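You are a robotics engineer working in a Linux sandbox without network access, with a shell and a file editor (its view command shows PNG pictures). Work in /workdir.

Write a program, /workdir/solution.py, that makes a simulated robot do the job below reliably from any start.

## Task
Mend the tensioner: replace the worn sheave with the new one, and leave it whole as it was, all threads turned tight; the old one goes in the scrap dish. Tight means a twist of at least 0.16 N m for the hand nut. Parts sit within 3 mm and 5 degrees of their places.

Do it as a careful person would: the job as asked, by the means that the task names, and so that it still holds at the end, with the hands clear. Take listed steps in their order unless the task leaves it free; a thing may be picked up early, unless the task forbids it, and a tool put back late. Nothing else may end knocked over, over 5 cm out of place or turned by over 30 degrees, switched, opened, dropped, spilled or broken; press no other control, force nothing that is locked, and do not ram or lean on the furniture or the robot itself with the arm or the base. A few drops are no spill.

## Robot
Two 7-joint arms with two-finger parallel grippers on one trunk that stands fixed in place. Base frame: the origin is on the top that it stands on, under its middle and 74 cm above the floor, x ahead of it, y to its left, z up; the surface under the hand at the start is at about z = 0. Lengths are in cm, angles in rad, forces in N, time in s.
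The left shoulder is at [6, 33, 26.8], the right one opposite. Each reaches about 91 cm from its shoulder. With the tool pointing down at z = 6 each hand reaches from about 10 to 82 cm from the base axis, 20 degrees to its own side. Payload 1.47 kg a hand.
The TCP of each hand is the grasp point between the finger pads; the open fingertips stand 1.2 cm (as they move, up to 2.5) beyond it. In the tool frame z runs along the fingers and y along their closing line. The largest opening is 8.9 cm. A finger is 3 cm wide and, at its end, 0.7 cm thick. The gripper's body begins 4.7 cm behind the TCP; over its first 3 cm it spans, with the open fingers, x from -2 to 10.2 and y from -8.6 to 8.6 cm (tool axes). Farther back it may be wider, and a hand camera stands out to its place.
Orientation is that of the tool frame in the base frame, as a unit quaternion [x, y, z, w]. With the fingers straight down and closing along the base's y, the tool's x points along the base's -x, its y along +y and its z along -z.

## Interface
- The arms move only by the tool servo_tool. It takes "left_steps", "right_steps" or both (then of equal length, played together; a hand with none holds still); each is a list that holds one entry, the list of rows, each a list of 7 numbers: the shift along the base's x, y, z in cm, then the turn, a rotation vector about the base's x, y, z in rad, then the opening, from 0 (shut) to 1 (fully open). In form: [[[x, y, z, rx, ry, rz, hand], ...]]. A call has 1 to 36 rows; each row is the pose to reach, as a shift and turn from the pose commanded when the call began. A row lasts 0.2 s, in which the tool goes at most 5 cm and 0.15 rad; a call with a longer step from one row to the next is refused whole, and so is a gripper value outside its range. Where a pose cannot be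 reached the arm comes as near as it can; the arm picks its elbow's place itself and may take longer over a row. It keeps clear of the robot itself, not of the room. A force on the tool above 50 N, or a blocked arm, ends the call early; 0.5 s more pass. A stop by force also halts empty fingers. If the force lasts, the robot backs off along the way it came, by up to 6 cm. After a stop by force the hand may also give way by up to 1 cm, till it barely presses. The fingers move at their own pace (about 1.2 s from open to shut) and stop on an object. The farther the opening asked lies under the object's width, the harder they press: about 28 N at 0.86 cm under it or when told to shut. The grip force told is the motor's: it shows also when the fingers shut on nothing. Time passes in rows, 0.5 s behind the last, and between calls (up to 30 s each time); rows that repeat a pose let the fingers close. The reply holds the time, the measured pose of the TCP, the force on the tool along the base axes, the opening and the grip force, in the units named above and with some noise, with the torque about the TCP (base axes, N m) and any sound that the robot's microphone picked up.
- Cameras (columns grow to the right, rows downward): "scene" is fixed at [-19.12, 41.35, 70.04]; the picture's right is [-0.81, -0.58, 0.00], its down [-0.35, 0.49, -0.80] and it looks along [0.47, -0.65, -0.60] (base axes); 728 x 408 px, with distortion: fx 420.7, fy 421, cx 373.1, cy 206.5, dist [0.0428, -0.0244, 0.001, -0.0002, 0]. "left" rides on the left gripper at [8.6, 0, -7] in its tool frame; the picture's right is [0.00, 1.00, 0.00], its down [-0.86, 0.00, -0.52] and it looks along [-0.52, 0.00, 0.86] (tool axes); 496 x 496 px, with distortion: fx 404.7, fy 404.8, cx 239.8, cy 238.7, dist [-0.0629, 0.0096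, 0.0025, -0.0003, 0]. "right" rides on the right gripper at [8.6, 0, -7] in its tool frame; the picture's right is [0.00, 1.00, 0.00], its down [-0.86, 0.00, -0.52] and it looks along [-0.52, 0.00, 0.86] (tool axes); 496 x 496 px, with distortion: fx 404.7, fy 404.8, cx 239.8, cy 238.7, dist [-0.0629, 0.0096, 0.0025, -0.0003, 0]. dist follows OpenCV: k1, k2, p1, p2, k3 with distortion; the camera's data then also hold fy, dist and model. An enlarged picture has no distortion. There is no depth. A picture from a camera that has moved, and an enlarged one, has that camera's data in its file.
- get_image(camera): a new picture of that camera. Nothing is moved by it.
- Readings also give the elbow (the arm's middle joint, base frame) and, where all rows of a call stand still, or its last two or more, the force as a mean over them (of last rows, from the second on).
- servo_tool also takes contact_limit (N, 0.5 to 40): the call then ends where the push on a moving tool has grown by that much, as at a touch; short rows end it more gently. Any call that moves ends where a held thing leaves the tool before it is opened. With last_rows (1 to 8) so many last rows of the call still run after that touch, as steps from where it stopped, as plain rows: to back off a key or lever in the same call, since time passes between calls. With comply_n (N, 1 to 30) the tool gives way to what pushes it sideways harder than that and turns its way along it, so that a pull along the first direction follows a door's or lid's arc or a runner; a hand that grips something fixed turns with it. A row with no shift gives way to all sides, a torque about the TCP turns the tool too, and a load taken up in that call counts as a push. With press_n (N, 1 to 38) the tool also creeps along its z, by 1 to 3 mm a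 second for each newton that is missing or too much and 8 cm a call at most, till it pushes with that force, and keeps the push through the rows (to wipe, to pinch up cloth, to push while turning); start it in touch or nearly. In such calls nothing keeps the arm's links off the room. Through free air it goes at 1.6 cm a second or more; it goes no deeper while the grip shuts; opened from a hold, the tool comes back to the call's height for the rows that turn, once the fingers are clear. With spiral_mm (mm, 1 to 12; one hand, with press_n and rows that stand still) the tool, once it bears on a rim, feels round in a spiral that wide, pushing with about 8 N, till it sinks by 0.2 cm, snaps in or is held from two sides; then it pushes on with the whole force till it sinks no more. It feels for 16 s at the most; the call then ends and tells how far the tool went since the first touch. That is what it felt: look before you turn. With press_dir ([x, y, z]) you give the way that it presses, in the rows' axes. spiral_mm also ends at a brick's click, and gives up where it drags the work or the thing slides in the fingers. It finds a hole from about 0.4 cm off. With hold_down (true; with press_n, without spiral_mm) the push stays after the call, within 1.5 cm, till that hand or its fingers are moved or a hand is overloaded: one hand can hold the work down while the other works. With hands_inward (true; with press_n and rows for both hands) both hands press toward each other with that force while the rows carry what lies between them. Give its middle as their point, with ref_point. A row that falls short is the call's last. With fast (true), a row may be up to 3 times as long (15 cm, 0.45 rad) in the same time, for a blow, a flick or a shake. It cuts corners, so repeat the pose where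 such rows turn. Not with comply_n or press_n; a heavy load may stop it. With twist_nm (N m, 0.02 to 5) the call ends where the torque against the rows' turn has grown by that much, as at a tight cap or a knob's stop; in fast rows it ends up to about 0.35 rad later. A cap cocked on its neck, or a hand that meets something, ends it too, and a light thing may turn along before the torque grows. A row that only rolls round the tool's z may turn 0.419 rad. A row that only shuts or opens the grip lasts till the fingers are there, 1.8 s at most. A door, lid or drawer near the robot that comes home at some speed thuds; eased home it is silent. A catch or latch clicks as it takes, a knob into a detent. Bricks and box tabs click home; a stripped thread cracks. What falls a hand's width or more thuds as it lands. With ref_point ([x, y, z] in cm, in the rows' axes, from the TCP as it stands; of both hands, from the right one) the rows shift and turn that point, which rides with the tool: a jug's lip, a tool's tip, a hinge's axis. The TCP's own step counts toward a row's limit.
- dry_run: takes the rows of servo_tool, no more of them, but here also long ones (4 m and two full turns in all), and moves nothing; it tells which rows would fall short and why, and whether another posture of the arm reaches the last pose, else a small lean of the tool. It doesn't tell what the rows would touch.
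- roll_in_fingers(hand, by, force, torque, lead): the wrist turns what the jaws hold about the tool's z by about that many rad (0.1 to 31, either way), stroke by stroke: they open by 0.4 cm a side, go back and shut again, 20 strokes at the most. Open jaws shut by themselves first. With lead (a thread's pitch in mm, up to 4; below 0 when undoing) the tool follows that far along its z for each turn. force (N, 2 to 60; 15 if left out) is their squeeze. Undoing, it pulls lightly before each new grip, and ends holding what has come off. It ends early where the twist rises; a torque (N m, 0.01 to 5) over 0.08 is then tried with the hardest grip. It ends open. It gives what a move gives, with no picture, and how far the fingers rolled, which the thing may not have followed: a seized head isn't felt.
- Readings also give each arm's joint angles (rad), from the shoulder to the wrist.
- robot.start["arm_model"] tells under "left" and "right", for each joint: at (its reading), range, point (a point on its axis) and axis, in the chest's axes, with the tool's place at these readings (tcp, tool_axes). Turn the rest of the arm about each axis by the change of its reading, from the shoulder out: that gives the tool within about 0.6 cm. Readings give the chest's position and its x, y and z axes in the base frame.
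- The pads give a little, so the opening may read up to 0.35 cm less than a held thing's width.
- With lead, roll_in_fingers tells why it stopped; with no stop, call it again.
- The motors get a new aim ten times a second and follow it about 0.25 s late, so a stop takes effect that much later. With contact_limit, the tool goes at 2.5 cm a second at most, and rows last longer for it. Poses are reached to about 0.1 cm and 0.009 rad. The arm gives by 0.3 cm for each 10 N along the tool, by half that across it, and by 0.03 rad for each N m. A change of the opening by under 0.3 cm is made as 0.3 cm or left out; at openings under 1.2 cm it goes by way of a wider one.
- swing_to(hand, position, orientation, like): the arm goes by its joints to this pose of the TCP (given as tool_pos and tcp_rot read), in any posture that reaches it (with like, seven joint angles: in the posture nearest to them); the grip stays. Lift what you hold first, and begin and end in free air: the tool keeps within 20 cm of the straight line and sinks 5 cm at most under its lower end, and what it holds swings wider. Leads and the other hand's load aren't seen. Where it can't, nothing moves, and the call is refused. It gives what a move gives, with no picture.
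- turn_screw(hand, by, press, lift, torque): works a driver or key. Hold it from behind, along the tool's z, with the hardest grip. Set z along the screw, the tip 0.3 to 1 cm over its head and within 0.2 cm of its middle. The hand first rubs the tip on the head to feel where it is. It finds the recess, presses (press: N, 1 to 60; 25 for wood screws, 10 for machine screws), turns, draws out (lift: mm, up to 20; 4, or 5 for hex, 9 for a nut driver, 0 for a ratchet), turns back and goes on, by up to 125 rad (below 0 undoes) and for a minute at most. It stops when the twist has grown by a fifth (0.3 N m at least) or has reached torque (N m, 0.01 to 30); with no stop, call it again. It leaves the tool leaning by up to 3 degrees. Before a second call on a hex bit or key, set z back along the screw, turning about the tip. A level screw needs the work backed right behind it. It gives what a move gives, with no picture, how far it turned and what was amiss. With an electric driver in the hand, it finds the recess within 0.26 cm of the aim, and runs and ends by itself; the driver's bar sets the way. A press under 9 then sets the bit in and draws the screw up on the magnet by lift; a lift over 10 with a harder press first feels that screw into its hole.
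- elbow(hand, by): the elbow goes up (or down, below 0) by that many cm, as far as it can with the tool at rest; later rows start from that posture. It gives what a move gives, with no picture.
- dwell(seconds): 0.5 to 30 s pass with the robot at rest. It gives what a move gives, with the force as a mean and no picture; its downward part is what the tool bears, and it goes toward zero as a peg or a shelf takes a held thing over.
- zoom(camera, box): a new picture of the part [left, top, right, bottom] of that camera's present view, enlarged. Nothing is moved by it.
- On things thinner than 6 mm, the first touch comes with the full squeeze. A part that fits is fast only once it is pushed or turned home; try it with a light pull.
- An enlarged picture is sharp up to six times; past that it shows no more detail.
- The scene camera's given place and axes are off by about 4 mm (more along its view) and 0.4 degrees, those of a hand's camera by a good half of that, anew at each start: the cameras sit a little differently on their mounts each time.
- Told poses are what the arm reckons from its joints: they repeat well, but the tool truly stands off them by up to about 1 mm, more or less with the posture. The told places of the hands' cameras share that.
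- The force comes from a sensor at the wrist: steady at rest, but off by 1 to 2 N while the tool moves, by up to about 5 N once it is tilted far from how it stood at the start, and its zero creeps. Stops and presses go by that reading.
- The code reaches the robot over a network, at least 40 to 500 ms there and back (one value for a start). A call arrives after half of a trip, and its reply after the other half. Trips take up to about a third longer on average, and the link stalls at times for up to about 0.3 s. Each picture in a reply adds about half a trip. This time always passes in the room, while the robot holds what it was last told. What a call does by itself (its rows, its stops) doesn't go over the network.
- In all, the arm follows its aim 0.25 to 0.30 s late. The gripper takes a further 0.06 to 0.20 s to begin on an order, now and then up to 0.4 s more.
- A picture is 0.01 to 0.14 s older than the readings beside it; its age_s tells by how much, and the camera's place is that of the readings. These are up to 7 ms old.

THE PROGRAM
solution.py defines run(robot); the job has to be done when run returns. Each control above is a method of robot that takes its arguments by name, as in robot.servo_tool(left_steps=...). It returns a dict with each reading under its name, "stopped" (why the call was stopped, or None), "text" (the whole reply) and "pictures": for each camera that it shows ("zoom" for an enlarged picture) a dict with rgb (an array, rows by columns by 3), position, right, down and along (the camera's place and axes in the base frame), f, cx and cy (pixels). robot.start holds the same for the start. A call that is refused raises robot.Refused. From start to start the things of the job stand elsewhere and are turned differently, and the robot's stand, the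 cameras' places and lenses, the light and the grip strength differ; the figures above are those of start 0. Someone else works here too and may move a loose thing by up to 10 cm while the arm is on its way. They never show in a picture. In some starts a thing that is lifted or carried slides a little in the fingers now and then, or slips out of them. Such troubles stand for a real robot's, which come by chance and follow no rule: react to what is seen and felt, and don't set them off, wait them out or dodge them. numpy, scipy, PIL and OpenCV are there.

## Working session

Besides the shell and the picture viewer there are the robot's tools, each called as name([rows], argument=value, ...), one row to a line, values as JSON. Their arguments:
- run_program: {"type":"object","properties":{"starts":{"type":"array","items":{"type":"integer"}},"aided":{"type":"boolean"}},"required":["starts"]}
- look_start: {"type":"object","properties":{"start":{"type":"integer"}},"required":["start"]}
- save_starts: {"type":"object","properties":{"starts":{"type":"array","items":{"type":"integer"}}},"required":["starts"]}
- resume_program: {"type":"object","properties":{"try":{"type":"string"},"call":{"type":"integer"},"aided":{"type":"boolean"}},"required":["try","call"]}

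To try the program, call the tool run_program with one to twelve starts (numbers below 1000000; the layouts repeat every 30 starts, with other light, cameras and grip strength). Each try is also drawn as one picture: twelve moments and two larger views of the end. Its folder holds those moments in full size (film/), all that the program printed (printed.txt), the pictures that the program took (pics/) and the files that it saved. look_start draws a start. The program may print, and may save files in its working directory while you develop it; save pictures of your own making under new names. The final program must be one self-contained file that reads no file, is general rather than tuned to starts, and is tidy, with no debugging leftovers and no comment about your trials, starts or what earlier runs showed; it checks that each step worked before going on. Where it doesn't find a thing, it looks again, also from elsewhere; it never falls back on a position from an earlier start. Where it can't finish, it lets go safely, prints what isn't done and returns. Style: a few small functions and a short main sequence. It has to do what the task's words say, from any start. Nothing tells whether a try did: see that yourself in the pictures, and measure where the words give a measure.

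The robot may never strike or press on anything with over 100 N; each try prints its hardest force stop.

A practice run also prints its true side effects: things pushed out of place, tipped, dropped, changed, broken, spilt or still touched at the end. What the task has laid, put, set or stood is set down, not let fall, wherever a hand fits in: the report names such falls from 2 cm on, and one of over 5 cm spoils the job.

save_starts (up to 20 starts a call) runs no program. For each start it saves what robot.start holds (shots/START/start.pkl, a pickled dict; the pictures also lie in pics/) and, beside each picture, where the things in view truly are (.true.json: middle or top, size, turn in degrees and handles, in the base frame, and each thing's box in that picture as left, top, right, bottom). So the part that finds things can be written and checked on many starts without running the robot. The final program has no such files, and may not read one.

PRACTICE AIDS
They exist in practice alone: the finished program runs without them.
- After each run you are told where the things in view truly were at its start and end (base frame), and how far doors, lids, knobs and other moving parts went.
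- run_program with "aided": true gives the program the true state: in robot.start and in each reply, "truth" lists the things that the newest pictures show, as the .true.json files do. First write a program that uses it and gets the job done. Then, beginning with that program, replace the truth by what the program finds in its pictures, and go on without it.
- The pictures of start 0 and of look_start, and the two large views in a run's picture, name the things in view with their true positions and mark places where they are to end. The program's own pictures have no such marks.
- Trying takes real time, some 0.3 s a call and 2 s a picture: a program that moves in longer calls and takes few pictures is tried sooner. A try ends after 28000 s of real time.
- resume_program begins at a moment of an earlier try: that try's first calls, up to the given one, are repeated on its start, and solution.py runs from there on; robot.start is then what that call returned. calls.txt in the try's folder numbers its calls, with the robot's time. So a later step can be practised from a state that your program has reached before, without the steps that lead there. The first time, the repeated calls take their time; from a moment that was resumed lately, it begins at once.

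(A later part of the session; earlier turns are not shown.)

```bash
cd /workdir && cat src/d_hand.py
```

```text
# ---------------------------------------------------------------- moving

WHOLE, NEAR = [0, 0, 496, 496], [100, 160, 380, 440]  # boxes of a hand's picture
FULL_OPENING, FINGER_TIP, TOOL_LENGTH = 8.9, 2.52, 27.5
HIGH, LOW = 18.5, 3.3  # the least heights for an empty hand on its way, and for a carried part's foot
BEND = [5, 4, 0.4]
TWIST = [0.5, 0.5, 1.5, 2.2]
PIECE = [12, 0.7]
FREE_AIR = 35.0
ARM = [7, 0.05, 24]
TURNS = np.linspace(-2.2, 2.2, 23)
# Balls (x, y, z, radius) in the tool's frame that cover the fingers, the palm, the camera and the body.
BALLS = np.array([(x, side * y, z, radius) for side in (-1, 1) for x, y, z, radius in (
    (0, 2.5, 1.5, 1.0), (0, 4, -2.5, 2.2), (0, 3.5, -7, 3.5), (8, 2.5, -8, 2.5), (0, 5, -25, 5.5))]
    + [(0, 0, -12, 5.5), (0, 0, -18, 5.5), (0, 0, -25, 6)])


def attitude(azimuth, tilt):
    """The tool pointing down, its top leant by tilt toward the azimuth, its camera on the far side."""
    return Rotation.from_euler("ZY", np.stack(np.broadcast_arrays(azimuth, tilt + np.pi), -1))


def pinch(tilt):
    """The point in the tool's frame that is on a held part's axis, level with the fingers' lowest edge."""
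    side, inset = np.copysign(1, tilt), np.interp(np.abs(tilt), [0, LEAN], [1.5, 0.18])
    return np.stack([side * (inset * np.cos(tilt) - 1.5), 0 * side, FINGER_TIP + side * inset * np.sin(tilt)], -1)


class Hand:
    """One arm. Its point is the pinch point; its turn is its azimuth counted from the way to its shoulder."""

    def __init__(self, robot, side):
        self.robot, self.side, self.reply, self.other = robot, side, robot.start, None
        self.sign = 1 if side == "left" else -1
        self.shoulder = np.array([6.0, 33.0 * self.sign, 26.8])
        self.opening, self.tilt, self.usual_turn = FULL_OPENING, 0.0, 0.4 * self.sign
        self.table_colour, self.mount_error = None, np.zeros(3)
        self.load, self.grip = None, 0.0  # the part that it holds, and how far its point is above that part's foot
        self.home, self.resting, self.sounds = None, False, ""

    def reading(self, name):
        return np.array(self.reply[f"{self.side}_{name}"])

    rotation = property(lambda self: Rotation.from_quat(self.reading("tcp_rot")))
    point = property(lambda self: self.reading("tool_pos") + self.rotation.apply(pinch(self.tilt)))
    foot = property(lambda self: self.point - self.grip * UP)
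    azimuth = property(lambda self: bearing(self.rotation.apply([0, 1, 0])) - np.pi / 2)
    joints = property(lambda self: self.reading("joint angles"))
    width = property(lambda self: float(self.reading("gripper_width")))
    force = property(lambda self: self.reading("contact_force"))
    empty = property(lambda self: self.width < self.opening + 0.4)

    def inward(self, points):
        return bearing(self.shoulder - points)

    def turn(self):
        wrist = self.sign * self.joints[6] if self.tilt == 0 else 0.0
        return wrist + wrap(self.azimuth - self.inward(self.point) - wrist)

    def rows(self, rows, **options):
        """Plays rows of shift and turn. Gives the reason if they were cut short."""
        steps = [[*map(float, row), self.opening / FULL_OPENING] for row in rows]
        self.reply = self.robot.servo_tool(**{f"{self.side}_steps": [steps]}, **options)
        self.resting, self.sounds = False, self.sounds + str(self.reply.get("heard", ""))
        if self.load and self.empty:
            raise Retry(f"the {self.load.kind.name} slipped out of the fingers")
        return self.reply["stopped"]

    def follow(self, places, rotations, step, **options):
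        """Takes the TCP through these poses, in rows of at most step cm."""
        places = np.vstack([self.reading("tool_pos"), places])
        rotations = Rotation.from_quat(np.vstack([self.reading("tcp_rot"), rotations.as_quat()]))
        counts = np.maximum(np.linalg.norm(np.diff(places, axis=0), axis=1) / step,
                            (rotations[1:] * rotations[:-1].inv()).magnitude() / 0.13).astype(int) + 1
        knots = np.arange(len(places))
        times = np.concatenate([knot + np.arange(1, count + 1) / count for knot, count in zip(knots, counts)])
        for first in range(0, len(times), 36):
            some = times[first:first + 36]
            aims = np.transpose([np.interp(some, knots, each) for each in places.T])
            turns = (Slerp(knots, rotations)(some) * self.rotation.inv()).as_rotvec()
            if self.rows(np.hstack([aims - self.reading("tool_pos"), turns]), **options):
                break
            if np.linalg.norm(aims[-1] - self.reading("tool_pos")) > 1.5 or "out of reach" in self.reply["text"]:
                return "out of reach"
        return self.reply["stopped"]

    def go(self, point, rotation=None, step=3.0, **options):
        """Takes the pinch point straight there."""
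        rotation = self.rotation if rotation is None else rotation
        return self.follow(point - rotation.apply(pinch(self.tilt)), rotation, step, **options)

    def rise(self, by, step, **options):
        return self.go(self.point + by * UP, step=step, **options)

    def roll(self, angle, pitch=0.0, **options):
        """Turns the upright tool about its own axis, rising by the pitch with each turn."""
        done = np.linspace(0, angle, int(abs(angle) / 0.4) + 2)[1:, None]
        return self.rows(done * [0, 0, pitch / (2 * np.pi), 0, 0, 1], **options)

    def roll_in_fingers(self, angle, **options):
        """Screws the nut between the fingers in by the robot's short strokes. Gives the reason if it stopped."""
        self.reply = self.robot.roll_in_fingers(
            hand=self.side, by=angle, force=30, lead=float(np.copysign(10 * PITCH, angle)), **options)
        self.opening = NUT.width - 1.2 if self.holds(NUT) else self.width
        return self.reply["stopped"]

    def set_opening(self, opening):
        self.opening = float(np.clip(opening, 0, FULL_OPENING))
        self.rows([np.zeros(6)])

    def holds(self, kind):
        return abs(self.width - kind.width) < 0.4

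    def arc(self, point, turn, tilt):
        """Points, turns and tilts of a way from here to this pose on which the wrist goes round the shoulder."""
        ends, tilts = np.array([self.point, point]) - self.shoulder, np.array([self.tilt, tilt])
        outwards = bearing(ends) + [self.turn(), turn]
        wrists = ends - TOOL_LENGTH * np.sin(tilts)[:, None] * heading(outwards)
        first, last = np.transpose([span(wrists), bearing(wrists), ends[:, 2], outwards, tilts])
        count = int(np.max(np.abs(last - first) * [0.4, 22, 0, 8, 8])) + 2
        reach, angle, z, outwards, tilts = np.linspace(first, last, count).T
        points = reach[:, None] * heading(angle) + z[:, None] * UP + TOOL_LENGTH * np.sin(tilts)[:, None] * heading(outwards)
        return self.shoulder + points, outwards - bearing(points), tilts

    def clear_arc(self, bench, point, turn, tilt):
        """The arc to this pose with each point at the lowest height that is clear, so that a load can't fall far."""
        points, turns, tilts = self.arc(point, turn, tilt)
        points[:, 2] = self.grip + LOW if self.load else np.maximum(points[:, 2], HIGH)
        lifts = np.arange(0, 29, 1.5)[:, None]
        ease = self.ease(bench, (points + lifts[..., None] * UP).reshape(-1, 3),
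                         np.tile(turns, len(lifts)), np.tile(tilts, len(lifts)), passing=True)
        merit = np.minimum(ease, 1).reshape(len(lifts), -1) - 0.02 * lifts
        points[:, 2] += ndimage.maximum_filter1d(lifts[merit.argmax(0), 0], 3)
        return points, turns, tilts

    def sweep(self, points, turns, tilts):
        """Takes the pinch point through these poses, in pieces between which the arm's posture is put right."""
        rotations, self.tilt = attitude(self.inward(points) + turns, tilts), round(float(tilts[-1]), 6)
        places = points - rotations.apply(pinch(tilts))
        for piece in np.array_split(np.arange(len(points)), 1 + int(len(points) / PIECE[0] + np.ptp(turns) / PIECE[1])):
            stopped = self.follow(places[piece], rotations[piece], 3.2)
            if stopped:
                return stopped
            self.straighten()

    def swing(self, point, turn):
        return self.sweep(*self.arc(point, turn, 0.0))

    def posture(self, flange, along):
        """For the tool at these flanges: points of the forearm, and how far the arm is inside its range."""
        inward = heading(self.inward(flange))
        back = inward - along * (inward * along).sum(1, keepdims=True)
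        wrist = flange + 7.6 * back / np.linalg.norm(back, axis=1, keepdims=True)
        reach, rise = span(wrist - self.shoulder), wrist[:, 2] - self.shoulder[2]
        stretch = np.hypot(reach, rise)
        slope = np.arccos(np.minimum((stretch ** 2 + 344) / (70.2 * stretch), 1)) - np.arctan2(rise, reach)
        forearm = np.cos(slope)[:, None] * inward + np.sin(slope)[:, None] * UP
        bend = np.arctan2(-along[:, 2], -(along * inward).sum(1)) - slope - 0.22 + np.abs(np.cross(along, inward)[:, 2])
        spare = 63.5 - np.hypot(reach, np.maximum(rise, 20))
        slack = np.min([spare + 1, 10 * spare, (stretch - 18) / BEND[1], BEND[0] * bend], 0)
        return wrist[:, None] + [[0], [12], [24]] * forearm[:, None], slack

    def ease(self, bench, points, turns, tilts, passing=False):
        """By how many cm each pose is clear of the things and inside the arm's range, to work or to pass there."""
        axes = attitude(self.inward(points) + turns, tilts).as_matrix()
        balls = points[:, None] + (BALLS[:, :3] - pinch(tilts).reshape(-1, 1, 3)) @ axes.swapaxes(1, 2)
        forearm, slack = self.posture(balls[:, -1], axes[:, :, 2])
        balls = np.concatenate([balls, forearm, (points - self.grip * UP)[:, None]], 1)
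        widths = np.r_[np.zeros(len(BALLS) + 3), self.load.kind.radius if passing and self.load else -99]
        other_arm = np.linspace(self.other.shoulder + [2, 0, 0], self.other.home, 3)
        clear = bench.clearance(balls, widths, 10 * (passing and not self.load), other_arm, points + 999 * passing)
        return np.min([(clear - np.r_[BALLS[:, 3], 6, ARM[0], ARM[0], 0]).min(1), forearm[:, 0, 2] - 7, slack], 0)

    def best_turns(self, bench, points, tilt, turns=TURNS):
        """For each point the best of these turns, its ease, and a merit that also counts how usual it is."""
        ease = np.array([self.ease(bench, points, turn, tilt) for turn in turns])
        merit = np.minimum(ease, 3) - 0.6 * np.abs(turns - self.usual_turn)[:, None]
        return turns[merit.argmax(0)], ease[merit.argmax(0), np.arange(len(points))], merit.max(0)

    def best_turn(self, bench, kind, place, turns=TURNS):
        """The turn at which to hold such a part at this place, and its ease."""
        return [values[0] for values in self.best_turns(bench, place[None] + kind.grip * UP, kind.tilt, turns)[:2]]

    def take_posture(self, like):
        """Swings the arm to the posture nearest to these joint angles that leaves the tool where it is."""
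        try:
            self.reply = self.robot.swing_to(hand=self.side, position=self.reading("tool_pos").tolist(),
                                             orientation=self.reading("tcp_rot").tolist(), like=np.array(like).tolist())
        except self.robot.Refused as refusal:
            LOG("refused", str(refusal))

    def straighten(self):
        """The arm twists as the tool moves. This undoes that: by small steps, or in free air if it has flipped over."""
        for _ in range(4):
            if TWIST[0] < abs(self.joints[2]) < TWIST[2]:
                self.take_posture(self.joints + np.copysign(TWIST[1], self.joints[2]) * np.array([1, 0, -1, 0, 0, 0, 0]))
        if abs(self.joints[2]) >= TWIST[2] or abs(self.joints[4]) > TWIST[3]:
            here = self.point
            LOG("flipped", here, self.joints)
            self.rise(max(FREE_AIR - here[2], 0), 3.0)
            self.take_posture([-self.sign * bearing(here - self.shoulder), 0, 0, 2, 0, 1.3, self.sign * self.turn()])
            self.go(here)

    def travel(self, bench, point, turn, tilt, **options):
        """Goes up, across by a clear arc, and down to the point; the options are for the way down."""
        if span(point - self.point) > 3 or abs(turn - self.turn()) > 0.3 or tilt != self.tilt:
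            way = self.clear_arc(bench, point, turn, tilt)
            LOG("travel", self.side, point, turn, tilt, way[0][:, 2].round().astype(int), self.reading("joint angles"))
            if self.sweep(*way):
                raise Retry(f"the {self.side} arm was stopped on its way")
        stopped = self.go(point, attitude(self.inward(point) + turn, tilt), 0.5 if options else 2.0, **options)
        if stopped or np.linalg.norm(self.point - point) > 1:
            raise Retry(f"the {self.side} hand fell short")

    def picture(self, box):
        return self.robot.zoom(camera=self.side, box=box)["pictures"]["zoom"]

    def look(self, box=NEAR):
        return View(self.picture(box), self.table_colour, self.mount_error)
```

```bash
cd /workdir && cat src/e_job.py
```

```text
# ---------------------------------------------------------------- finding things

LOOKOUT = 42.5
STROKE = 2.3  # the wrist turns the nut this far to either side
TIPPING = 1.15  # the lean that takes a held cap past its balance


def panorama(hand):
    """Pictures all round from where the hand is, taken by turning its wrist."""
    here, pictures = at_height(hand.point, LOOKOUT), []
    hand.opening = FULL_OPENING
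    hand.go(here)
    for turn in np.copysign(1, hand.turn()) * np.linspace(2.7, -2.7, 8):
        hand.swing(here, turn)
        pictures.append(hand.picture(WHOLE))
    hand.swing(here, 0.0)
    if hand.table_colour is None:
        hand.table_colour = np.median([picture["rgb"][:200:4, ::4] for picture in pictures], (0, 1, 2))
    views = [View(picture, hand.table_colour, hand.mount_error) for picture in pictures]
    fingers = ndimage.binary_dilation(np.max([view.rgb for view in views], (0, 3)) < 0.5, iterations=3)
    for view in views:
        view.shown = ~fingers
    return views


def survey(hands):
    views = [view for hand in hands for view in panorama(hand)]
    bench = Bench(views)
    for hand in hands:
        if bench.missing:
            hand.swing(at_height(hand.shoulder, LOOKOUT) + [42, 0, 0], 0.0)
            views += panorama(hand)
            bench = Bench(views)
    if bench.missing:
        raise Stuck("can't find the " + ", nor the ".join(bench.missing))
    return bench


def choose_home(hand, bench):
    """A place for the idle hand: up and out to its own side, as far as the table was seen to be free there."""
    places = at_height(hand.shoulder, LOOKOUT) + 29 * heading(hand.sign * np.linspace(0, 1.4, 8))
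    return places[np.flatnonzero(np.r_[True, read(bench.room, places[1:]) > 7])[-1]]


def retire(hand, bench):
    if not hand.resting:
        hand.travel(bench, hand.home, 0.0, 0.0)
        hand.resting = True


def look_round(hand, bench, near):
    """Panoramas from over the free table: near this place first, then from elsewhere, then by the other hand."""
    for looker in (hand, hand.other):
        in_range = (np.abs(span(PLACES - looker.shoulder) - 42) < 13) & (PLACES[:, 0] > 18)
        places = PLACES[in_range & (read(bench.room, PLACES) > 8)]
        for _ in range(2):
            if len(places):
                lookout = places[span(places - near).argmin()]
                places = places[span(places - lookout) > 20]
                retire(looker.other, bench)
                looker.travel(bench, at_height(lookout, LOOKOUT), 0.0, 0.0)
                yield panorama(looker)


def seek(hand, bench, part):
    for views in look_round(hand, bench, part.place):
        bench.find(views, part)
        if not part.lost:
            return
    raise Stuck(f"can't find the {part.kind.name}")


def seek_dish(hand, bench):
    for views in look_round(hand, bench, bench.dish):
        place = find_dish(views)
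        LOG("dish", place)
        if place is not None:
            bench.dish = place
            return
    raise Stuck("can't find the scrap dish")


def calibrate(hand, bench):
    """Looks at the cap from all sides: what turns with the hand is its camera's error, the rest is the axle."""
    cap, over = at_height(bench.axle, STACK[-1][1]), at_height(bench.axle, HIGH)
    hand.travel(bench, over, -2.0, 0.0)
    terms, found = [], []
    for turn in (-2.0, 0.0, 2.0, 1.0, -1.0):
        hand.swing(over, turn)
        view = hand.look()
        pose = view.measure(CAP, cap, 0.0, 2.0)
        if pose is not None:
            terms.append(np.hstack([np.eye(2), -hand.rotation.as_matrix()[:2, :2]]))
            found.append(pose[:2])
        if len(found) == 3:
            solved = np.linalg.lstsq(np.vstack(terms), np.concatenate(found), rcond=None)[0]
            LOG("calibrate", solved, np.vstack(terms) @ solved - np.concatenate(found))
            bench.axle = at_height(solved, 0.0)
            hand.mount_error = view.axes @ hand.rotation.apply([*solved[2:], 0])
            return
    raise Stuck("can't make out the cap")


# ---------------------------------------------------------------- choosing hands and places

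def spots(bench, kind, hand, tilt):
    """The places on the bare table with room for such a part, with the hand's turn at each and a merit."""
    places = PLACES[(span(PLACES - hand.shoulder) < 72) & (span(PLACES) > ARM[2])]
    places = places[bench.room_at(places) > max(kind.radius + 1.5, 4.0)]
    turns = np.clip(hand.usual_turn + np.linspace(-0.8, 0.8, 5), TURNS[0], TURNS[-1]) if tilt == kind.tilt else TURNS[::2]
    turns, _, merit = hand.best_turns(bench, places + kind.grip * UP, tilt, turns)
    awkward = np.maximum(np.abs(span(places - hand.shoulder) - 49) - 12, 0)
    hemmed = np.maximum(16 - read(bench.to_tall, places), 0)
    return places, turns, merit - 0.12 * awkward - 0.08 * hemmed - 0.03 * span(places - bench.axle)


def free_spot(bench, kind, hand, tilt, for_other):
    """A good place and turn to lay the held part, with a low way to it, if need be within the other hand's reach."""
    places, turns, merit = spots(bench, kind, hand, tilt)
    if for_other:
        merit = merit + hand.other.best_turns(bench, places + kind.grip * UP, kind.tilt)[2] - 0.04 * np.abs(places[:, 1])

    def worth(spot):
        return merit[spot] - ARM[1] * hand.clear_arc(bench, places[spot], turns[spot], tilt)[0][:, 2].mean()

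    best = max(np.argsort(-merit)[:150:6], key=worth)
    LOG("spot", kind.name, places[best], turns[best], merit[best], merit.max())
    return places[best], turns[best]


def choose_worker(hands, bench):
    """The hand that works best at the axle, leaning away from the guard post, and has room to lay parts."""
    merits = []
    low, high = (np.tile(at_height(bench.axle, z), (31, 1)) for z in (6.0, HIGH))
    for hand in hands:
        turns = wrap(bench.post + np.pi + np.linspace(-1.5, 1.5, 31) - hand.inward(bench.axle))
        leaning = np.minimum(hand.ease(bench, low, turns, LEAN), hand.ease(bench, high, turns, LEAN))
        merit = np.minimum(leaning, 2.0) - BEND[2] * np.abs(turns)
        hand.usual_turn = turns[merit.argmax()]
        upright = hand.ease(bench, high, np.linspace(-STROKE, STROKE, 31), 0.0).min()
        room = np.sort(spots(bench, SHEAVE, hand, LEAN)[2])[-150:].mean()
        merits.append(merit.max() + 2 * min(upright, 2.0) + room)
        LOG("worker", hand.side, hand.usual_turn, leaning[merit.argmax()], merit.max(), upright, room, merits[-1])
    worker = hands[np.argmax(merits)]
    worker.other.usual_turn = 0.0
    return worker


def suits(hand, bench, kind, place):
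    """Whether this hand, not the other, is to handle such a part at this place."""
    own, others = (each.best_turn(bench, kind, place)[1] for each in (hand, hand.other))
    LOG("suits", hand.side, place, own, others)
    return own > 1 or own > others - 1


# ---------------------------------------------------------------- taking and laying

def grasp(hand, part):
    """Comes down from just over a part and shuts on it."""
    grip = part.place + part.kind.grip * UP
    hand.go(grip, step=0.25, contact_limit=4)
    LOG("grasp", hand.point - grip, hand.force, hand.reply["stopped"])
    if hand.point[2] < grip[2] + 0.3:
        hand.set_opening(part.kind.width - 1.2)
    LOG("shut", hand.width, hand.point - grip, hand.force)
    if not hand.holds(part.kind):
        let_go(hand, part)
        raise Retry(f"the fingers missed the {part.kind.name}")
    hand.grip, hand.sounds = hand.point[2] - part.place[2], ""


def let_go(hand, part):
    hand.load = None
    hand.set_opening(part.kind.width + 1.2)
    hand.rise(3.0, 1.0)


def turns_for(hand, part):
    """The turns at which the fingers fit a part."""
    if part.kind is not LINK:
        return TURNS
    turns = wrap(part.yaw + np.array([0, np.pi]) - hand.inward(part.place))
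    return turns[np.abs(turns) < 2.6]


def take_up(hand, bench, part):
    """Picks a part up from the table, once a close look has found it right under the hand and the right way up."""
    kind = part.kind
    for _ in range(6):
        hand.opening = kind.width + 1.6
        turn = hand.best_turn(bench, kind, part.place, turns_for(hand, part))[0]
        hand.travel(bench, part.place + (kind.grip + 3.2) * UP, turn, kind.tilt)
        view = hand.look()
        place, way = lie_of_cap(view, part.place) if kind is CAP else (part.place, UP)
        if way[2] < 1:
            tip_over(hand, bench, part, place, way)
            continue
        pose = view.measure(kind, part.place, hand.azimuth + np.pi, 2.0)
        if pose is None:
            break
        error = span(pose[:3] - part.place) + (kind is LINK) * 10 * abs(wrap(pose[3] - hand.azimuth - np.pi))
        part.place, part.yaw = pose[:3], pose[3]
        if error < 0.6:
            return pick(hand, bench, part)
    part.lost = True
    raise Retry(f"the {kind.name} isn't where it was")


def pick(hand, bench, part):
    part.lost = True
    grasp(hand, part)
    hand.load, part.lost = part, False
    bench.loose.remove(part)


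def tip_over(hand, bench, cap, place, way):
    """Gives a fallen cap a quarter turn: the tool takes it upright and sets it down leaning far over."""
    turn = hand.turn()
    if way[2] == 0:
        turn = wrap(bearing(-way) - hand.inward(place))
        if abs(turn) > 2.5 or hand.ease(bench, place[None], turn, 0.0)[0] < 0:
            turn = wrap(turn + np.pi)
    LOG("tip over", place, way, turn)
    cap.place = place - 0.7 * heading(hand.inward(place) + turn)
    hand.travel(bench, cap.place + 3.2 * UP, turn, 0.0)
    pick(hand, bench, cap)
    park(hand, bench, cap, TIPPING)


def approach(hand, bench, part):
    """The turn and tilt that best get at a strayed part, other than those that have been tried."""
    turns = turns_for(hand, part)
    fresh = np.abs(np.sin(turns[:, None] - part.tried)).min(1, initial=1) > 0.4
    turns = turns[fresh] if fresh.any() else turns
    choices = []
    for tilt in (-0.4, 0.0, LEAN, 0.9):
        turn, _, merit = hand.best_turns(bench, part.place[None] + part.kind.grip * UP, tilt, turns)
        choices.append((merit[0] - 0.7 * (tilt != part.kind.tilt), turn[0], tilt))
    LOG("approach", np.array(choices).ravel())
    return max(choices)[1:]


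def feel_for(hand, bench, part, tilt):
    """Goes down round a part till the fingers touch what it lies on, and moves it to the free table."""
    hand.go(at_height(hand.point, part.place[2] - 2), step=0.2, contact_limit=3)
    LOG("felt", hand.point, hand.force)
    part.place = hand.point + (0.15 - part.kind.grip) * UP
    pick(hand, bench, part)
    if hand.rise(2.0, 0.3, contact_limit=12):
        part.lost = True
        leave(hand, bench, part, part.place[2])
        raise Retry(f"the {part.kind.name} is caught")
    park(hand, bench, part, tilt)


def drag_clear(hand, bench, sheave):
    """Presses lightly on a sheave that leans on something and draws it out to the free table, where it lies flat."""
    hand.rise(2.0, 1.0)
    hand.set_opening(0.0)
    hand.go(at_height(hand.point, 0.3), step=0.2, contact_limit=3)
    LOG("drag from", hand.point, hand.force)
    if hand.point[2] > 0.7:
        free = PLACES[bench.room_at(PLACES, but=sheave) > 8]
        way = free[span(free - sheave.place).argmin()] - sheave.place
        shifts = np.linspace(0.2, np.clip(span(way), 5, 10), 32)[:, None] * heading(bearing(way))
        hand.rows(np.hstack([shifts, 0 * shifts]), press_n=4, press_dir=[0, 0, -1], contact_limit=15)
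        LOG("drag to", hand.point, hand.force)
    raise Retry("the sheave isn't lying flat where it was seen")


def rescue(hand, bench, part):
    """Picks up a strayed part: as usual if it lies flat and free, or else by way of a better place."""
    kind, (turn, tilt) = part.kind, approach(hand, bench, part)
    plain = tilt == kind.tilt and part.place[2] == 0 and not part.tried
    part.tried.append(turn)
    hand.opening, part.lost = kind.width + 1.4, True
    hand.travel(bench, part.place + (kind.radius + 5) * UP, turn, tilt, contact_limit=6)
    hand.go(part.place + (kind.grip + 3.2) * UP, step=0.4, contact_limit=3)
    view = hand.look()
    pose = view.measure(kind, part.place, hand.azimuth + np.pi, 1.5)
    if kind is SHEAVE and (pose is None or len(part.tried) > 2):
        part.tried = []
        drag_clear(hand, bench, part)
    if not (plain and (kind is CAP or pose is not None and abs(view.excess[2]) < 0.5)):
        if pose is not None:
            rotation = attitude(pose[3] + np.pi, tilt) if kind is LINK else None
            hand.go(at_height(pose[:3] + view.excess, hand.point[2]), rotation, 0.5, contact_limit=6)
        feel_for(hand, bench, part, tilt)
    take_up(hand, bench, part)


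def lower(hand, bench, place, turn, tilt):
    """Lowers the held part till it touches. Gives whether that was at this place's height."""
    hand.travel(bench, place + (hand.grip + LOW) * UP, turn, tilt)
    touched = hand.go(place + (hand.grip - 0.7) * UP, step=0.15, contact_limit=3)
    LOG("laid", hand.foot - place, hand.force, hand.width, touched)
    if not touched:
        raise Retry("there is nothing to lay it on")
    return hand.foot[2] < place[2] + 0.9


def leave(hand, bench, part, z):
    part.place, part.yaw, part.strayed = at_height(hand.point, z), hand.azimuth + np.pi, False
    bench.loose.append(part)
    let_go(hand, part)


def park(hand, bench, part, tilt=None, for_other=False):
    """Sets the held part down on the table; at a second place if something is in the way at the first."""
    tilt = hand.tilt if tilt is None else tilt
    for _ in range(2):
        place, turn = free_spot(bench, part.kind, hand, tilt, for_other)
        bench.shunned.append(place)
        part.lost = not lower(hand, bench, place, turn, tilt)
        if not part.lost:
            bench.shunned.pop()
            break
    leave(hand, bench, part, 0.0)


def hand_over(hand, bench, part):
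    park(hand, bench, part, for_other=True)


def scrap(hand, bench, part):
    """Sets the held sheave in the dish, by way of the table and the other hand if that is out of reach."""
    floor = at_height(bench.dish, DISH_FLOOR)
    if not suits(hand, bench, SHEAVE, floor):
        hand_over(hand, bench, part)
        return carry(hand.other, bench, part, scrap)
    if lower(hand, bench, floor, hand.best_turn(bench, SHEAVE, floor)[0], LEAN):
        leave(hand, bench, part, DISH_FLOOR)
        hand.rise(12.0, 3.0)
        view = hand.look(WHOLE)
        red, shown = np.nansum(view.round_about(np.float32(np.dstack([tinted(RED)(view), view.shown])), part.place + UP, 5.5), 0)
        LOG("in dish", red, shown)
        if red > 0.6 * shown:
            return
    else:
        park(hand, bench, part)
    seek_dish(hand, bench)
    raise Retry("the scrap dish isn't where it was")


def put_aside(hand, bench, part):
    (scrap if part.worn else park)(hand, bench, part)


# ---------------------------------------------------------------- work at the axle

def spin(hand, turns, **options):
    """Turns the gripped nut in long strokes of the wrist; turns above 0 undo it. Ends with the fingers open."""
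    left, end = abs(turns) * 2 * np.pi, np.copysign(STROKE, turns)
    while True:
        stroke = min(abs(end - hand.turn()), left)
        stopped = hand.roll(np.copysign(stroke, turns), PITCH, **options)
        LOG("stroke", stroke, hand.foot, hand.force, hand.reading("wrist_torque"), hand.reading("joint angles")[6])
        hand.set_opening(NUT.width + 0.8)
        left -= stroke
        if stopped or left < 1:
            return hand.roll(hand.usual_turn - hand.turn())
        hand.roll(-end - hand.turn())
        hand.set_opening(NUT.width - 0.9)


def unscrew(hand, nut):
    spin(hand, THREAD / PITCH + 0.5)
    for _ in range(5):
        hand.go(nut.seat + (THREAD + NUT.grip - 0.15) * UP, attitude(hand.azimuth, 0.0), 0.2)
        hand.roll_in_fingers(-4 * np.pi)
        LOG("unscrew", hand.point, hand.width)
        if hand.holds(NUT):
            return
    raise Stuck("the nut doesn't come off")


def tighten(hand, nut):
    hand.load = None
    spin(hand, 0.8 - THREAD / PITCH, twist_nm=0.12)
    for _ in range(4):
        hand.go(nut.seat + (NUT.grip + 0.3) * UP, attitude(hand.azimuth, 0.0), 0.2)
        stopped = hand.roll_in_fingers(4 * np.pi, torque=TORQUE)
        LOG("screw", hand.point, hand.width)
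        if stopped:
            break
    let_go(hand, nut)
    pose = hand.look().measure(NUT, nut.seat, 0.0, 1.0)
    if "torque" not in str(stopped) or pose is None or span(pose[:3] - nut.seat) > 0.3:
        raise Retry("the nut isn't down and tight")


def press_home(hand, cap):
    """Pushes the cap with the shut finger tips till it snaps on."""
    let_go(hand, cap)
    hand.set_opening(0.0)
    hand.go(cap.seat + (CAP.height - 0.3) * UP, step=0.15, contact_limit=4)
    for _ in range(12):
        if "snap" in hand.sounds or hand.force[2] > 38:
            break
        hand.rise(-0.3, 0.1)
        LOG("press", hand.point, hand.force)
    hand.rise(4.0, 0.5)
    if "snap" not in hand.sounds:
        raise Retry("the cap didn't snap on")


def axle_turn(hand, bench, part):
    return wrap(bench.post + np.pi - hand.inward(part.seat)) if part.kind is LINK else hand.usual_turn


def look_on_axle(hand, bench, part):
    """A view of the topmost part and its pose. One that has fallen may be caught at the stud's foot."""
    kind, places, options = part.kind, [part.seat] * 3, {}
    if part.lost:
        places[0], options = at_height(part.seat, max(part.seat[2], STUD_FOOT)), {"contact_limit": 6}
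    for place, aside in zip(places, (0.0, 0.25, -0.25)):
        hand.travel(bench, place + (kind.grip + 2.5) * UP, axle_turn(hand, bench, part) + aside, kind.tilt, **options)
        view = hand.look()
        pose = view.measure(kind, place, bench.post, 0.45)
        if pose is not None and (place is part.seat or abs(view.excess[2]) < 0.6):
            return view, pose
    part.lost = True
    raise Retry(f"the {kind.name} isn't on the axle")


def inspect(hand, bench, part):
    """Measures the topmost part from just above, and sees whether it is the worn sheave."""
    kind, (view, pose) = part.kind, look_on_axle(hand, bench, part)
    if kind is LINK:
        bench.post = pose[3]
        part.seat = at_height(bench.axle, part.seat[2]) + POST_GAP / 2 * heading(bench.post)
        hand.go(at_height(part.seat, hand.point[2]), attitude(bench.post + np.pi, 0.0))
    if kind is SHEAVE:
        bench.hubs.append(pose[:3])
        hand.mount_error = hand.mount_error - view.axes @ view.excess
        redness = np.nanpercentile(view.round_about(view.rgb, pose[:3] + 0.9 * UP, 4.05)[:, 0], 70)
        LOG("colour", redness)
        bench.sound_red = max(bench.sound_red, redness)
        part.worn = part.worn or not part.lost and redness < 0.78 * bench.sound_red
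    part.place, part.lost = pose[:3] if kind.tilt else part.seat, False


def take_off(hand, bench, part):
    """Lifts the topmost part off the axle."""
    kind = part.kind
    hand.opening, bench.top = kind.width + 1.2, part.seat[2] + kind.height
    inspect(hand, bench, part)
    grasp(hand, part)
    if kind is NUT:
        unscrew(hand, part)
    hand.load = part
    if kind is CAP:
        hand.rise(1.8, 0.1)
    if hand.rise(STUD_TOP + 0.8 - hand.foot[2], 0.3, contact_limit=15):
        let_go(hand, part)
        raise Retry(f"the {kind.name} catches on the axle")
    LOG("lifted", hand.foot, hand.force, hand.width)
    part.mounted, bench.top = False, part.seat[2]


def pose_in_hand(hand, part):
    """The held part's pose. If it seems to have slid it is to be taken afresh, but not twice running."""
    view, gripped = hand.look(), np.r_[hand.foot, hand.azimuth + np.pi]
    pose = view.measure(part.kind, gripped[:3], gripped[3], 0.0)
    as_gripped = pose is not None and abs(view.excess[2]) < 0.45
    part.doubted = not as_gripped and not part.doubted
    if part.doubted:
        raise Retry(f"the {part.kind.name} has slid in the fingers")
    return pose if as_gripped else gripped


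def slide_down(hand, part, z):
    """Lowers the held part along the axle to this height, feeling for the way where it catches."""
    for _ in range(3):
        hand.go(at_height(hand.point, z + hand.grip - 0.7), step=0.2, contact_limit=6)
        LOG("lower", hand.foot, hand.force, hand.reply["stopped"])
        if hand.foot[2] < z + 0.4:
            return
        hand.rows([np.zeros(6)] * 3, press_n=5, spiral_mm=3, press_dir=[0, 0, -1])
        LOG("spiral", hand.foot, hand.force)
    raise Retry(f"the {part.kind.name} doesn't go down the axle")


def put_on(hand, bench, part):
    """Brings the held part to its seat and makes it fast."""
    kind = part.kind
    if kind.tilt:
        part.seat = at_height(np.median(bench.hubs, 0), part.seat[2])
    hand.travel(bench, at_height(part.seat, STUD_TOP + 1.2 + hand.grip), axle_turn(hand, bench, part), kind.tilt)
    pose = pose_in_hand(hand, part)
    righting = Rotation.from_rotvec((kind is LINK) * (bench.post - pose[3]) * UP)
    hand.go(at_height(part.seat, STUD_TOP + 0.3) + righting.apply(hand.point - pose[:3]), righting * hand.rotation, 0.25)
    slide_down(hand, part, part.seat[2] + THREAD * (kind is NUT))
    part.mounted, bench.top = True, part.seat[2] + kind.height
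    {NUT: tighten, CAP: press_home}.get(kind, let_go)(hand, part)


# ---------------------------------------------------------------- the job

def withdraw(hand, bench):
    """Goes up gently: a little, or clear of the stud where the hand is at the axle."""
    at_axle = span(hand.point - bench.axle) < 4
    hand.rise(max(at_axle * (STUD_TOP + 1.2 - hand.foot[2]), 1.0), 0.5, contact_limit=15)


def recover(hand, bench, part):
    """After trouble: notes where a part that got away is to be looked for, and frees the hand."""
    slipped = hand.load is part and hand.empty
    if slipped or part.lost and part.mounted:
        part.mounted, part.lost, part.tried = slipped and span(hand.point - part.seat) < 5, True, []
        if not part.mounted:
            part.place, bench.top = at_height(hand.point, 0.0), part.seat[2]
            bench.loose.append(part)
        let_go(hand, part)
    withdraw(hand, bench)


def carry(hand, bench, part, deliver):
    """Gets a part and delivers it, starting afresh whenever that goes wrong."""
    for attempt in range(10):
        try:
            if attempt:
                recover(hand, bench, part)
            if hand.load:
                park(hand, bench, part)
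            if part.lost and not part.mounted:
                seek(hand, bench, part)
            if not part.mounted and not suits(hand, bench, part.kind, part.place):
                carry(hand.other, bench, part, hand_over)
            retire(hand.other, bench)
            (take_off if part.mounted else rescue if part.strayed else take_up)(hand, bench, part)
            return deliver(hand, bench, part)
        except Retry as trouble:
            print(f"Trying again: {trouble}.")
            LOG("RETRY", str(trouble), hand.point)
    raise Stuck(f"the {part.kind.name} can't be brought to its place")


def strip(hand, bench):
    """Takes parts off till the worn sheave is in the dish. Gives them in the order in which they came off."""
    parts = []
    for kind, z in reversed(STACK):
        seat = at_height(bench.axle, z) + (kind is LINK) * POST_GAP / 2 * heading(bench.post)
        parts.append(Part(kind, seat, seat, mounted=True))
        carry(hand, bench, parts[-1], put_aside)
        if parts[-1].worn:
            return parts
    raise Stuck("no sheave looks worn")


def mend(hands, bench):
    spare = Part(SHEAVE, bench.spare)
    bench.loose.append(spare)
    for hand in hands:
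        hand.home = choose_home(hand, bench)
    hand = choose_worker(hands, bench)
    retire(hand.other, bench)
    calibrate(hand, bench)
    *kept, worn = strip(hand, bench)
    spare.seat = worn.seat
    for part in [spare, *reversed(kept)]:
        carry(hand, bench, part, put_on)
    retire(hand, bench)


def give_up(hands, bench):
    """Sets down what is held and takes the hands clear, as far as that can be done."""
    for hand in hands:
        try:
            if hand.load:
                withdraw(hand, bench)
                park(hand, bench, hand.load)
            retire(hand, bench)
        except Retry as trouble:
            print(f"The {hand.side} hand isn't clear: {trouble}.")


def run(robot):
    hands, bench = [Hand(robot, "left"), Hand(robot, "right")], None
    hands[0].other, hands[1].other = hands[::-1]
    try:
        bench = survey(hands)
        mend(hands, bench)
        print("The tensioner is mended and the worn sheave is in the scrap dish.")
    except (Stuck, Retry, robot.Refused) as trouble:
        print(f"Not done, the tensioner isn't mended: {trouble}.")
        if bench:
            give_up(hands, bench)
```

```bash
cd /workdir && cat src/z_dev.py; cat x7.py; cat sub.py
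```

```text
# ======== development only
import pickle, os, time, traceback, json
from PIL import Image
np.set_printoptions(precision=2, suppress=True, linewidth=220)
_DEV = {'n': 0, 'ims': [], 'f': None, 'clock': 0, 't0': time.time()}
def LOG(*a, view=None, item=None):
    a = [round(float(x), 2) if isinstance(x, (float, np.floating)) else (x[:70] if isinstance(x, str) else x) for x in a]
    print(f"[{_DEV['n']} {_DEV['clock']:.0f}s {time.time()-_DEV['t0']:.0f}r]", *a, file=_DEV['f'], flush=True)
    if view is not None:
        im = (view.rgb * 110).clip(0, 255).astype(np.uint8); size = 260
        q = view.project(view.trace(*item)[0]); c = (q.min(0) + q.max(0)) / 2; h = max(np.ptp(q, axis=0).max() * .7, 20)
        k = size / (2 * h); M = np.array([[k, 0, size / 2 - k * c[0]], [0, k, size / 2 - k * c[1]]])
        im = cv2.warpAffine(im, M, (size, size), flags=cv2.INTER_CUBIC)
        for x in q:
            x = M @ np.r_[x, 1]
            if np.abs(x).max() < 1e4: cv2.circle(im, (int(x[0] * 16), int(x[1] * 16)), 14, (0, 255, 0), -1, cv2.LINE_AA, 4)
        cv2.putText(im, f"{_DEV['n']} {a[1]} {a[3]}", (3, 14), 0, .45, (255, 255, 255), 1)
        _DEV['ims'].append(im)
class _Tape:
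    """records replies; replays those of an earlier try up to a call"""
    def __init__(s, robot, tape=None):
        s.robot, s.Refused, s.old, s.tape = robot, robot.Refused, tape or [], []
        s.start = s.old[0] if s.old else robot.start
        s.tape.append(s.pack(s.start))
    def pack(s, r):
        r = dict(r); r['pictures'] = {k: {**p, 'rgb': p['rgb'] if p['rgb'].ndim == 1 else cv2.imencode('.png', p['rgb'])[1].ravel()} for k, p in r.get('pictures', {}).items()}
        return r
    def __getattr__(s, name):
        def call(**k):
            _DEV['n'] += 1
            if _DEV['n'] < len(s.old):
                r = dict(s.old[_DEV['n']]); assert r['_name'] == name, (name, r['_name'], _DEV['n'])
                r['pictures'] = {a: {**p, 'rgb': cv2.imdecode(p['rgb'], 1)} for a, p in r['pictures'].items()}
            else:
                r = getattr(s.robot, name)(**k); r['_name'] = name; r['_args'] = k
            s.tape.append(s.pack(r)); _DEV['clock'] = r.get('clock', _DEV['clock'])
            odd = [l for l in r['text'].split('\n') if not l.startswith(('left_', 'right_', 'chest', 'clock')) and 'allow a turn' not in l and 'as much as was asked' not in l]
            if odd and name != 'zoom': print(f"[{_DEV['n']}]   >>", ' | '.join(odd)[:260], file=_DEV['f'], flush=True)
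            return r
        return call
_run = run
def run(robot):
    _DEV['f'] = open('log.txt', 'w')
    old = None
    if REPLAY: old = pickle.load(open(f'/workdir/{REPLAY[0]}/tape.pkl', 'rb'))[:REPLAY[1] + 1]
    t = _Tape(robot, old)
    try: _run(t)
    except Exception: traceback.print_exc(file=_DEV['f']); print('CRASH', traceback.format_exc()[-300:])
    _DEV['f'].flush()
    pickle.dump(t.tape, open('tape.pkl', 'wb'))
    ims = _DEV['ims']
    if ims:
        while len(ims) % 7: ims.append(ims[0] * 0)
        Image.fromarray(np.vstack([np.hstack(ims[i:i + 7]) for i in range(0, len(ims), 7)])).save('fits.png')

# ---- fault injection: opens the fingers near the axle
_INJ = {'d': None, 'bench': None}
_rows = Hand.rows
def _truth(hand, name):
    out = {}
    for cam, box in (('scene', [0, 0, 728, 408]), (hand.side, WHOLE)):
        t = hand.robot.zoom(camera=cam, box=box).get('truth') or []
        for x in (t['things'] if isinstance(t, dict) else t):
            if name in x['name'] and 'centre' in x: out[x['name'] + str(x['centre'])] = x
    for t in out.values():
        if span(np.array(t['centre']) - _INJ['bench'].axle) > 0.6 or t['centre'][2] > 10:
            print('   TRUTH', t['name'], t['centre'], 'tilt', t['tilt'], 'yaw', t['yaw'], 'dist', round(float(span(np.array(t['centre']) - _INJ['bench'].axle)), 1), file=_DEV['f'], flush=True)
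def rows(self, rows, **options):
    if self.load and _INJ['d'] and not options and len(rows) > 2:
        d = span(self.point + np.vstack([np.zeros(3), np.array(rows)[:, :3]]) - _INJ['bench'].axle) - _INJ['d']
        cross = np.flatnonzero(d[1:] * d[:-1] <= 0)
        if len(cross):
            k = cross[0]; D = _INJ['d']; _INJ['d'] = None
            steps = [[*map(float, row), (self.opening if i < k - 1 else self.load.kind.width + 0.6) / FULL_OPENING] for i, row in enumerate(rows[:k + 4])]
            self.reply = self.robot.servo_tool(**{f"{self.side}_steps": [steps]})
            LOG('INJECT', self.load.kind.name, 'at', D, 'inward' if d[0] > 0 else 'outward', 'z', self.foot[2], 'top', _INJ['bench'].top)
            self.robot.dwell(seconds=3)
            _truth(self, self.load.kind.name)
            return _rows(self, [np.zeros(6)])
    return _rows(self, rows, **options)
Hand.rows = rows
def _run(robot):
    rng = np.random.default_rng(int(abs(sum(robot.start['left_tool_pos'])) * 1000))
    hands = [Hand(robot, "left"), Hand(robot, "right")]
    hands[0].other, hands[1].other = hands[::-1]
    bench = _INJ['bench'] = survey(hands)
    spare = Part(SHEAVE, bench.spare)
    bench.loose.append(spare)
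    for hand in hands:
        hand.home = choose_home(hand, bench)
    hand = choose_worker(hands, bench)
    retire(hand.other, bench)
    calibrate(hand, bench)
    for (kind, z), n in zip(reversed(STACK), PLAN):
        seat = at_height(bench.axle, z) + (kind is LINK) * POST_GAP / 2 * heading(bench.post)
        part = Part(kind, seat, seat, mounted=True)
        try:
            for i in range(max(n, 1)):
                if _DEV['clock'] > 1250: return
                _INJ['d'] = rng.uniform(1.5, 12) if n else None
                carry(hand, bench, part, put_on if i % 2 else put_aside)
                LOG('DONE', kind.name)
        except Stuck as e:
            LOG('STUCK', str(e))
            for h in hands: h.load = None
            _truth(hand, kind.name)
            if part.mounted: return
PLAN = [0, 0, 0, 5, 1, 5]
def sub(p,a,b):
    s=open(p).read(); assert s.count(a)==1,(p,a,s.count(a)); open(p,'w').write(s.replace(a,b))
A,B,C,D,E=['src/'+x for x in ('a_head.py','b_view.py','c_map.py','d_hand.py','e_job.py')]
```

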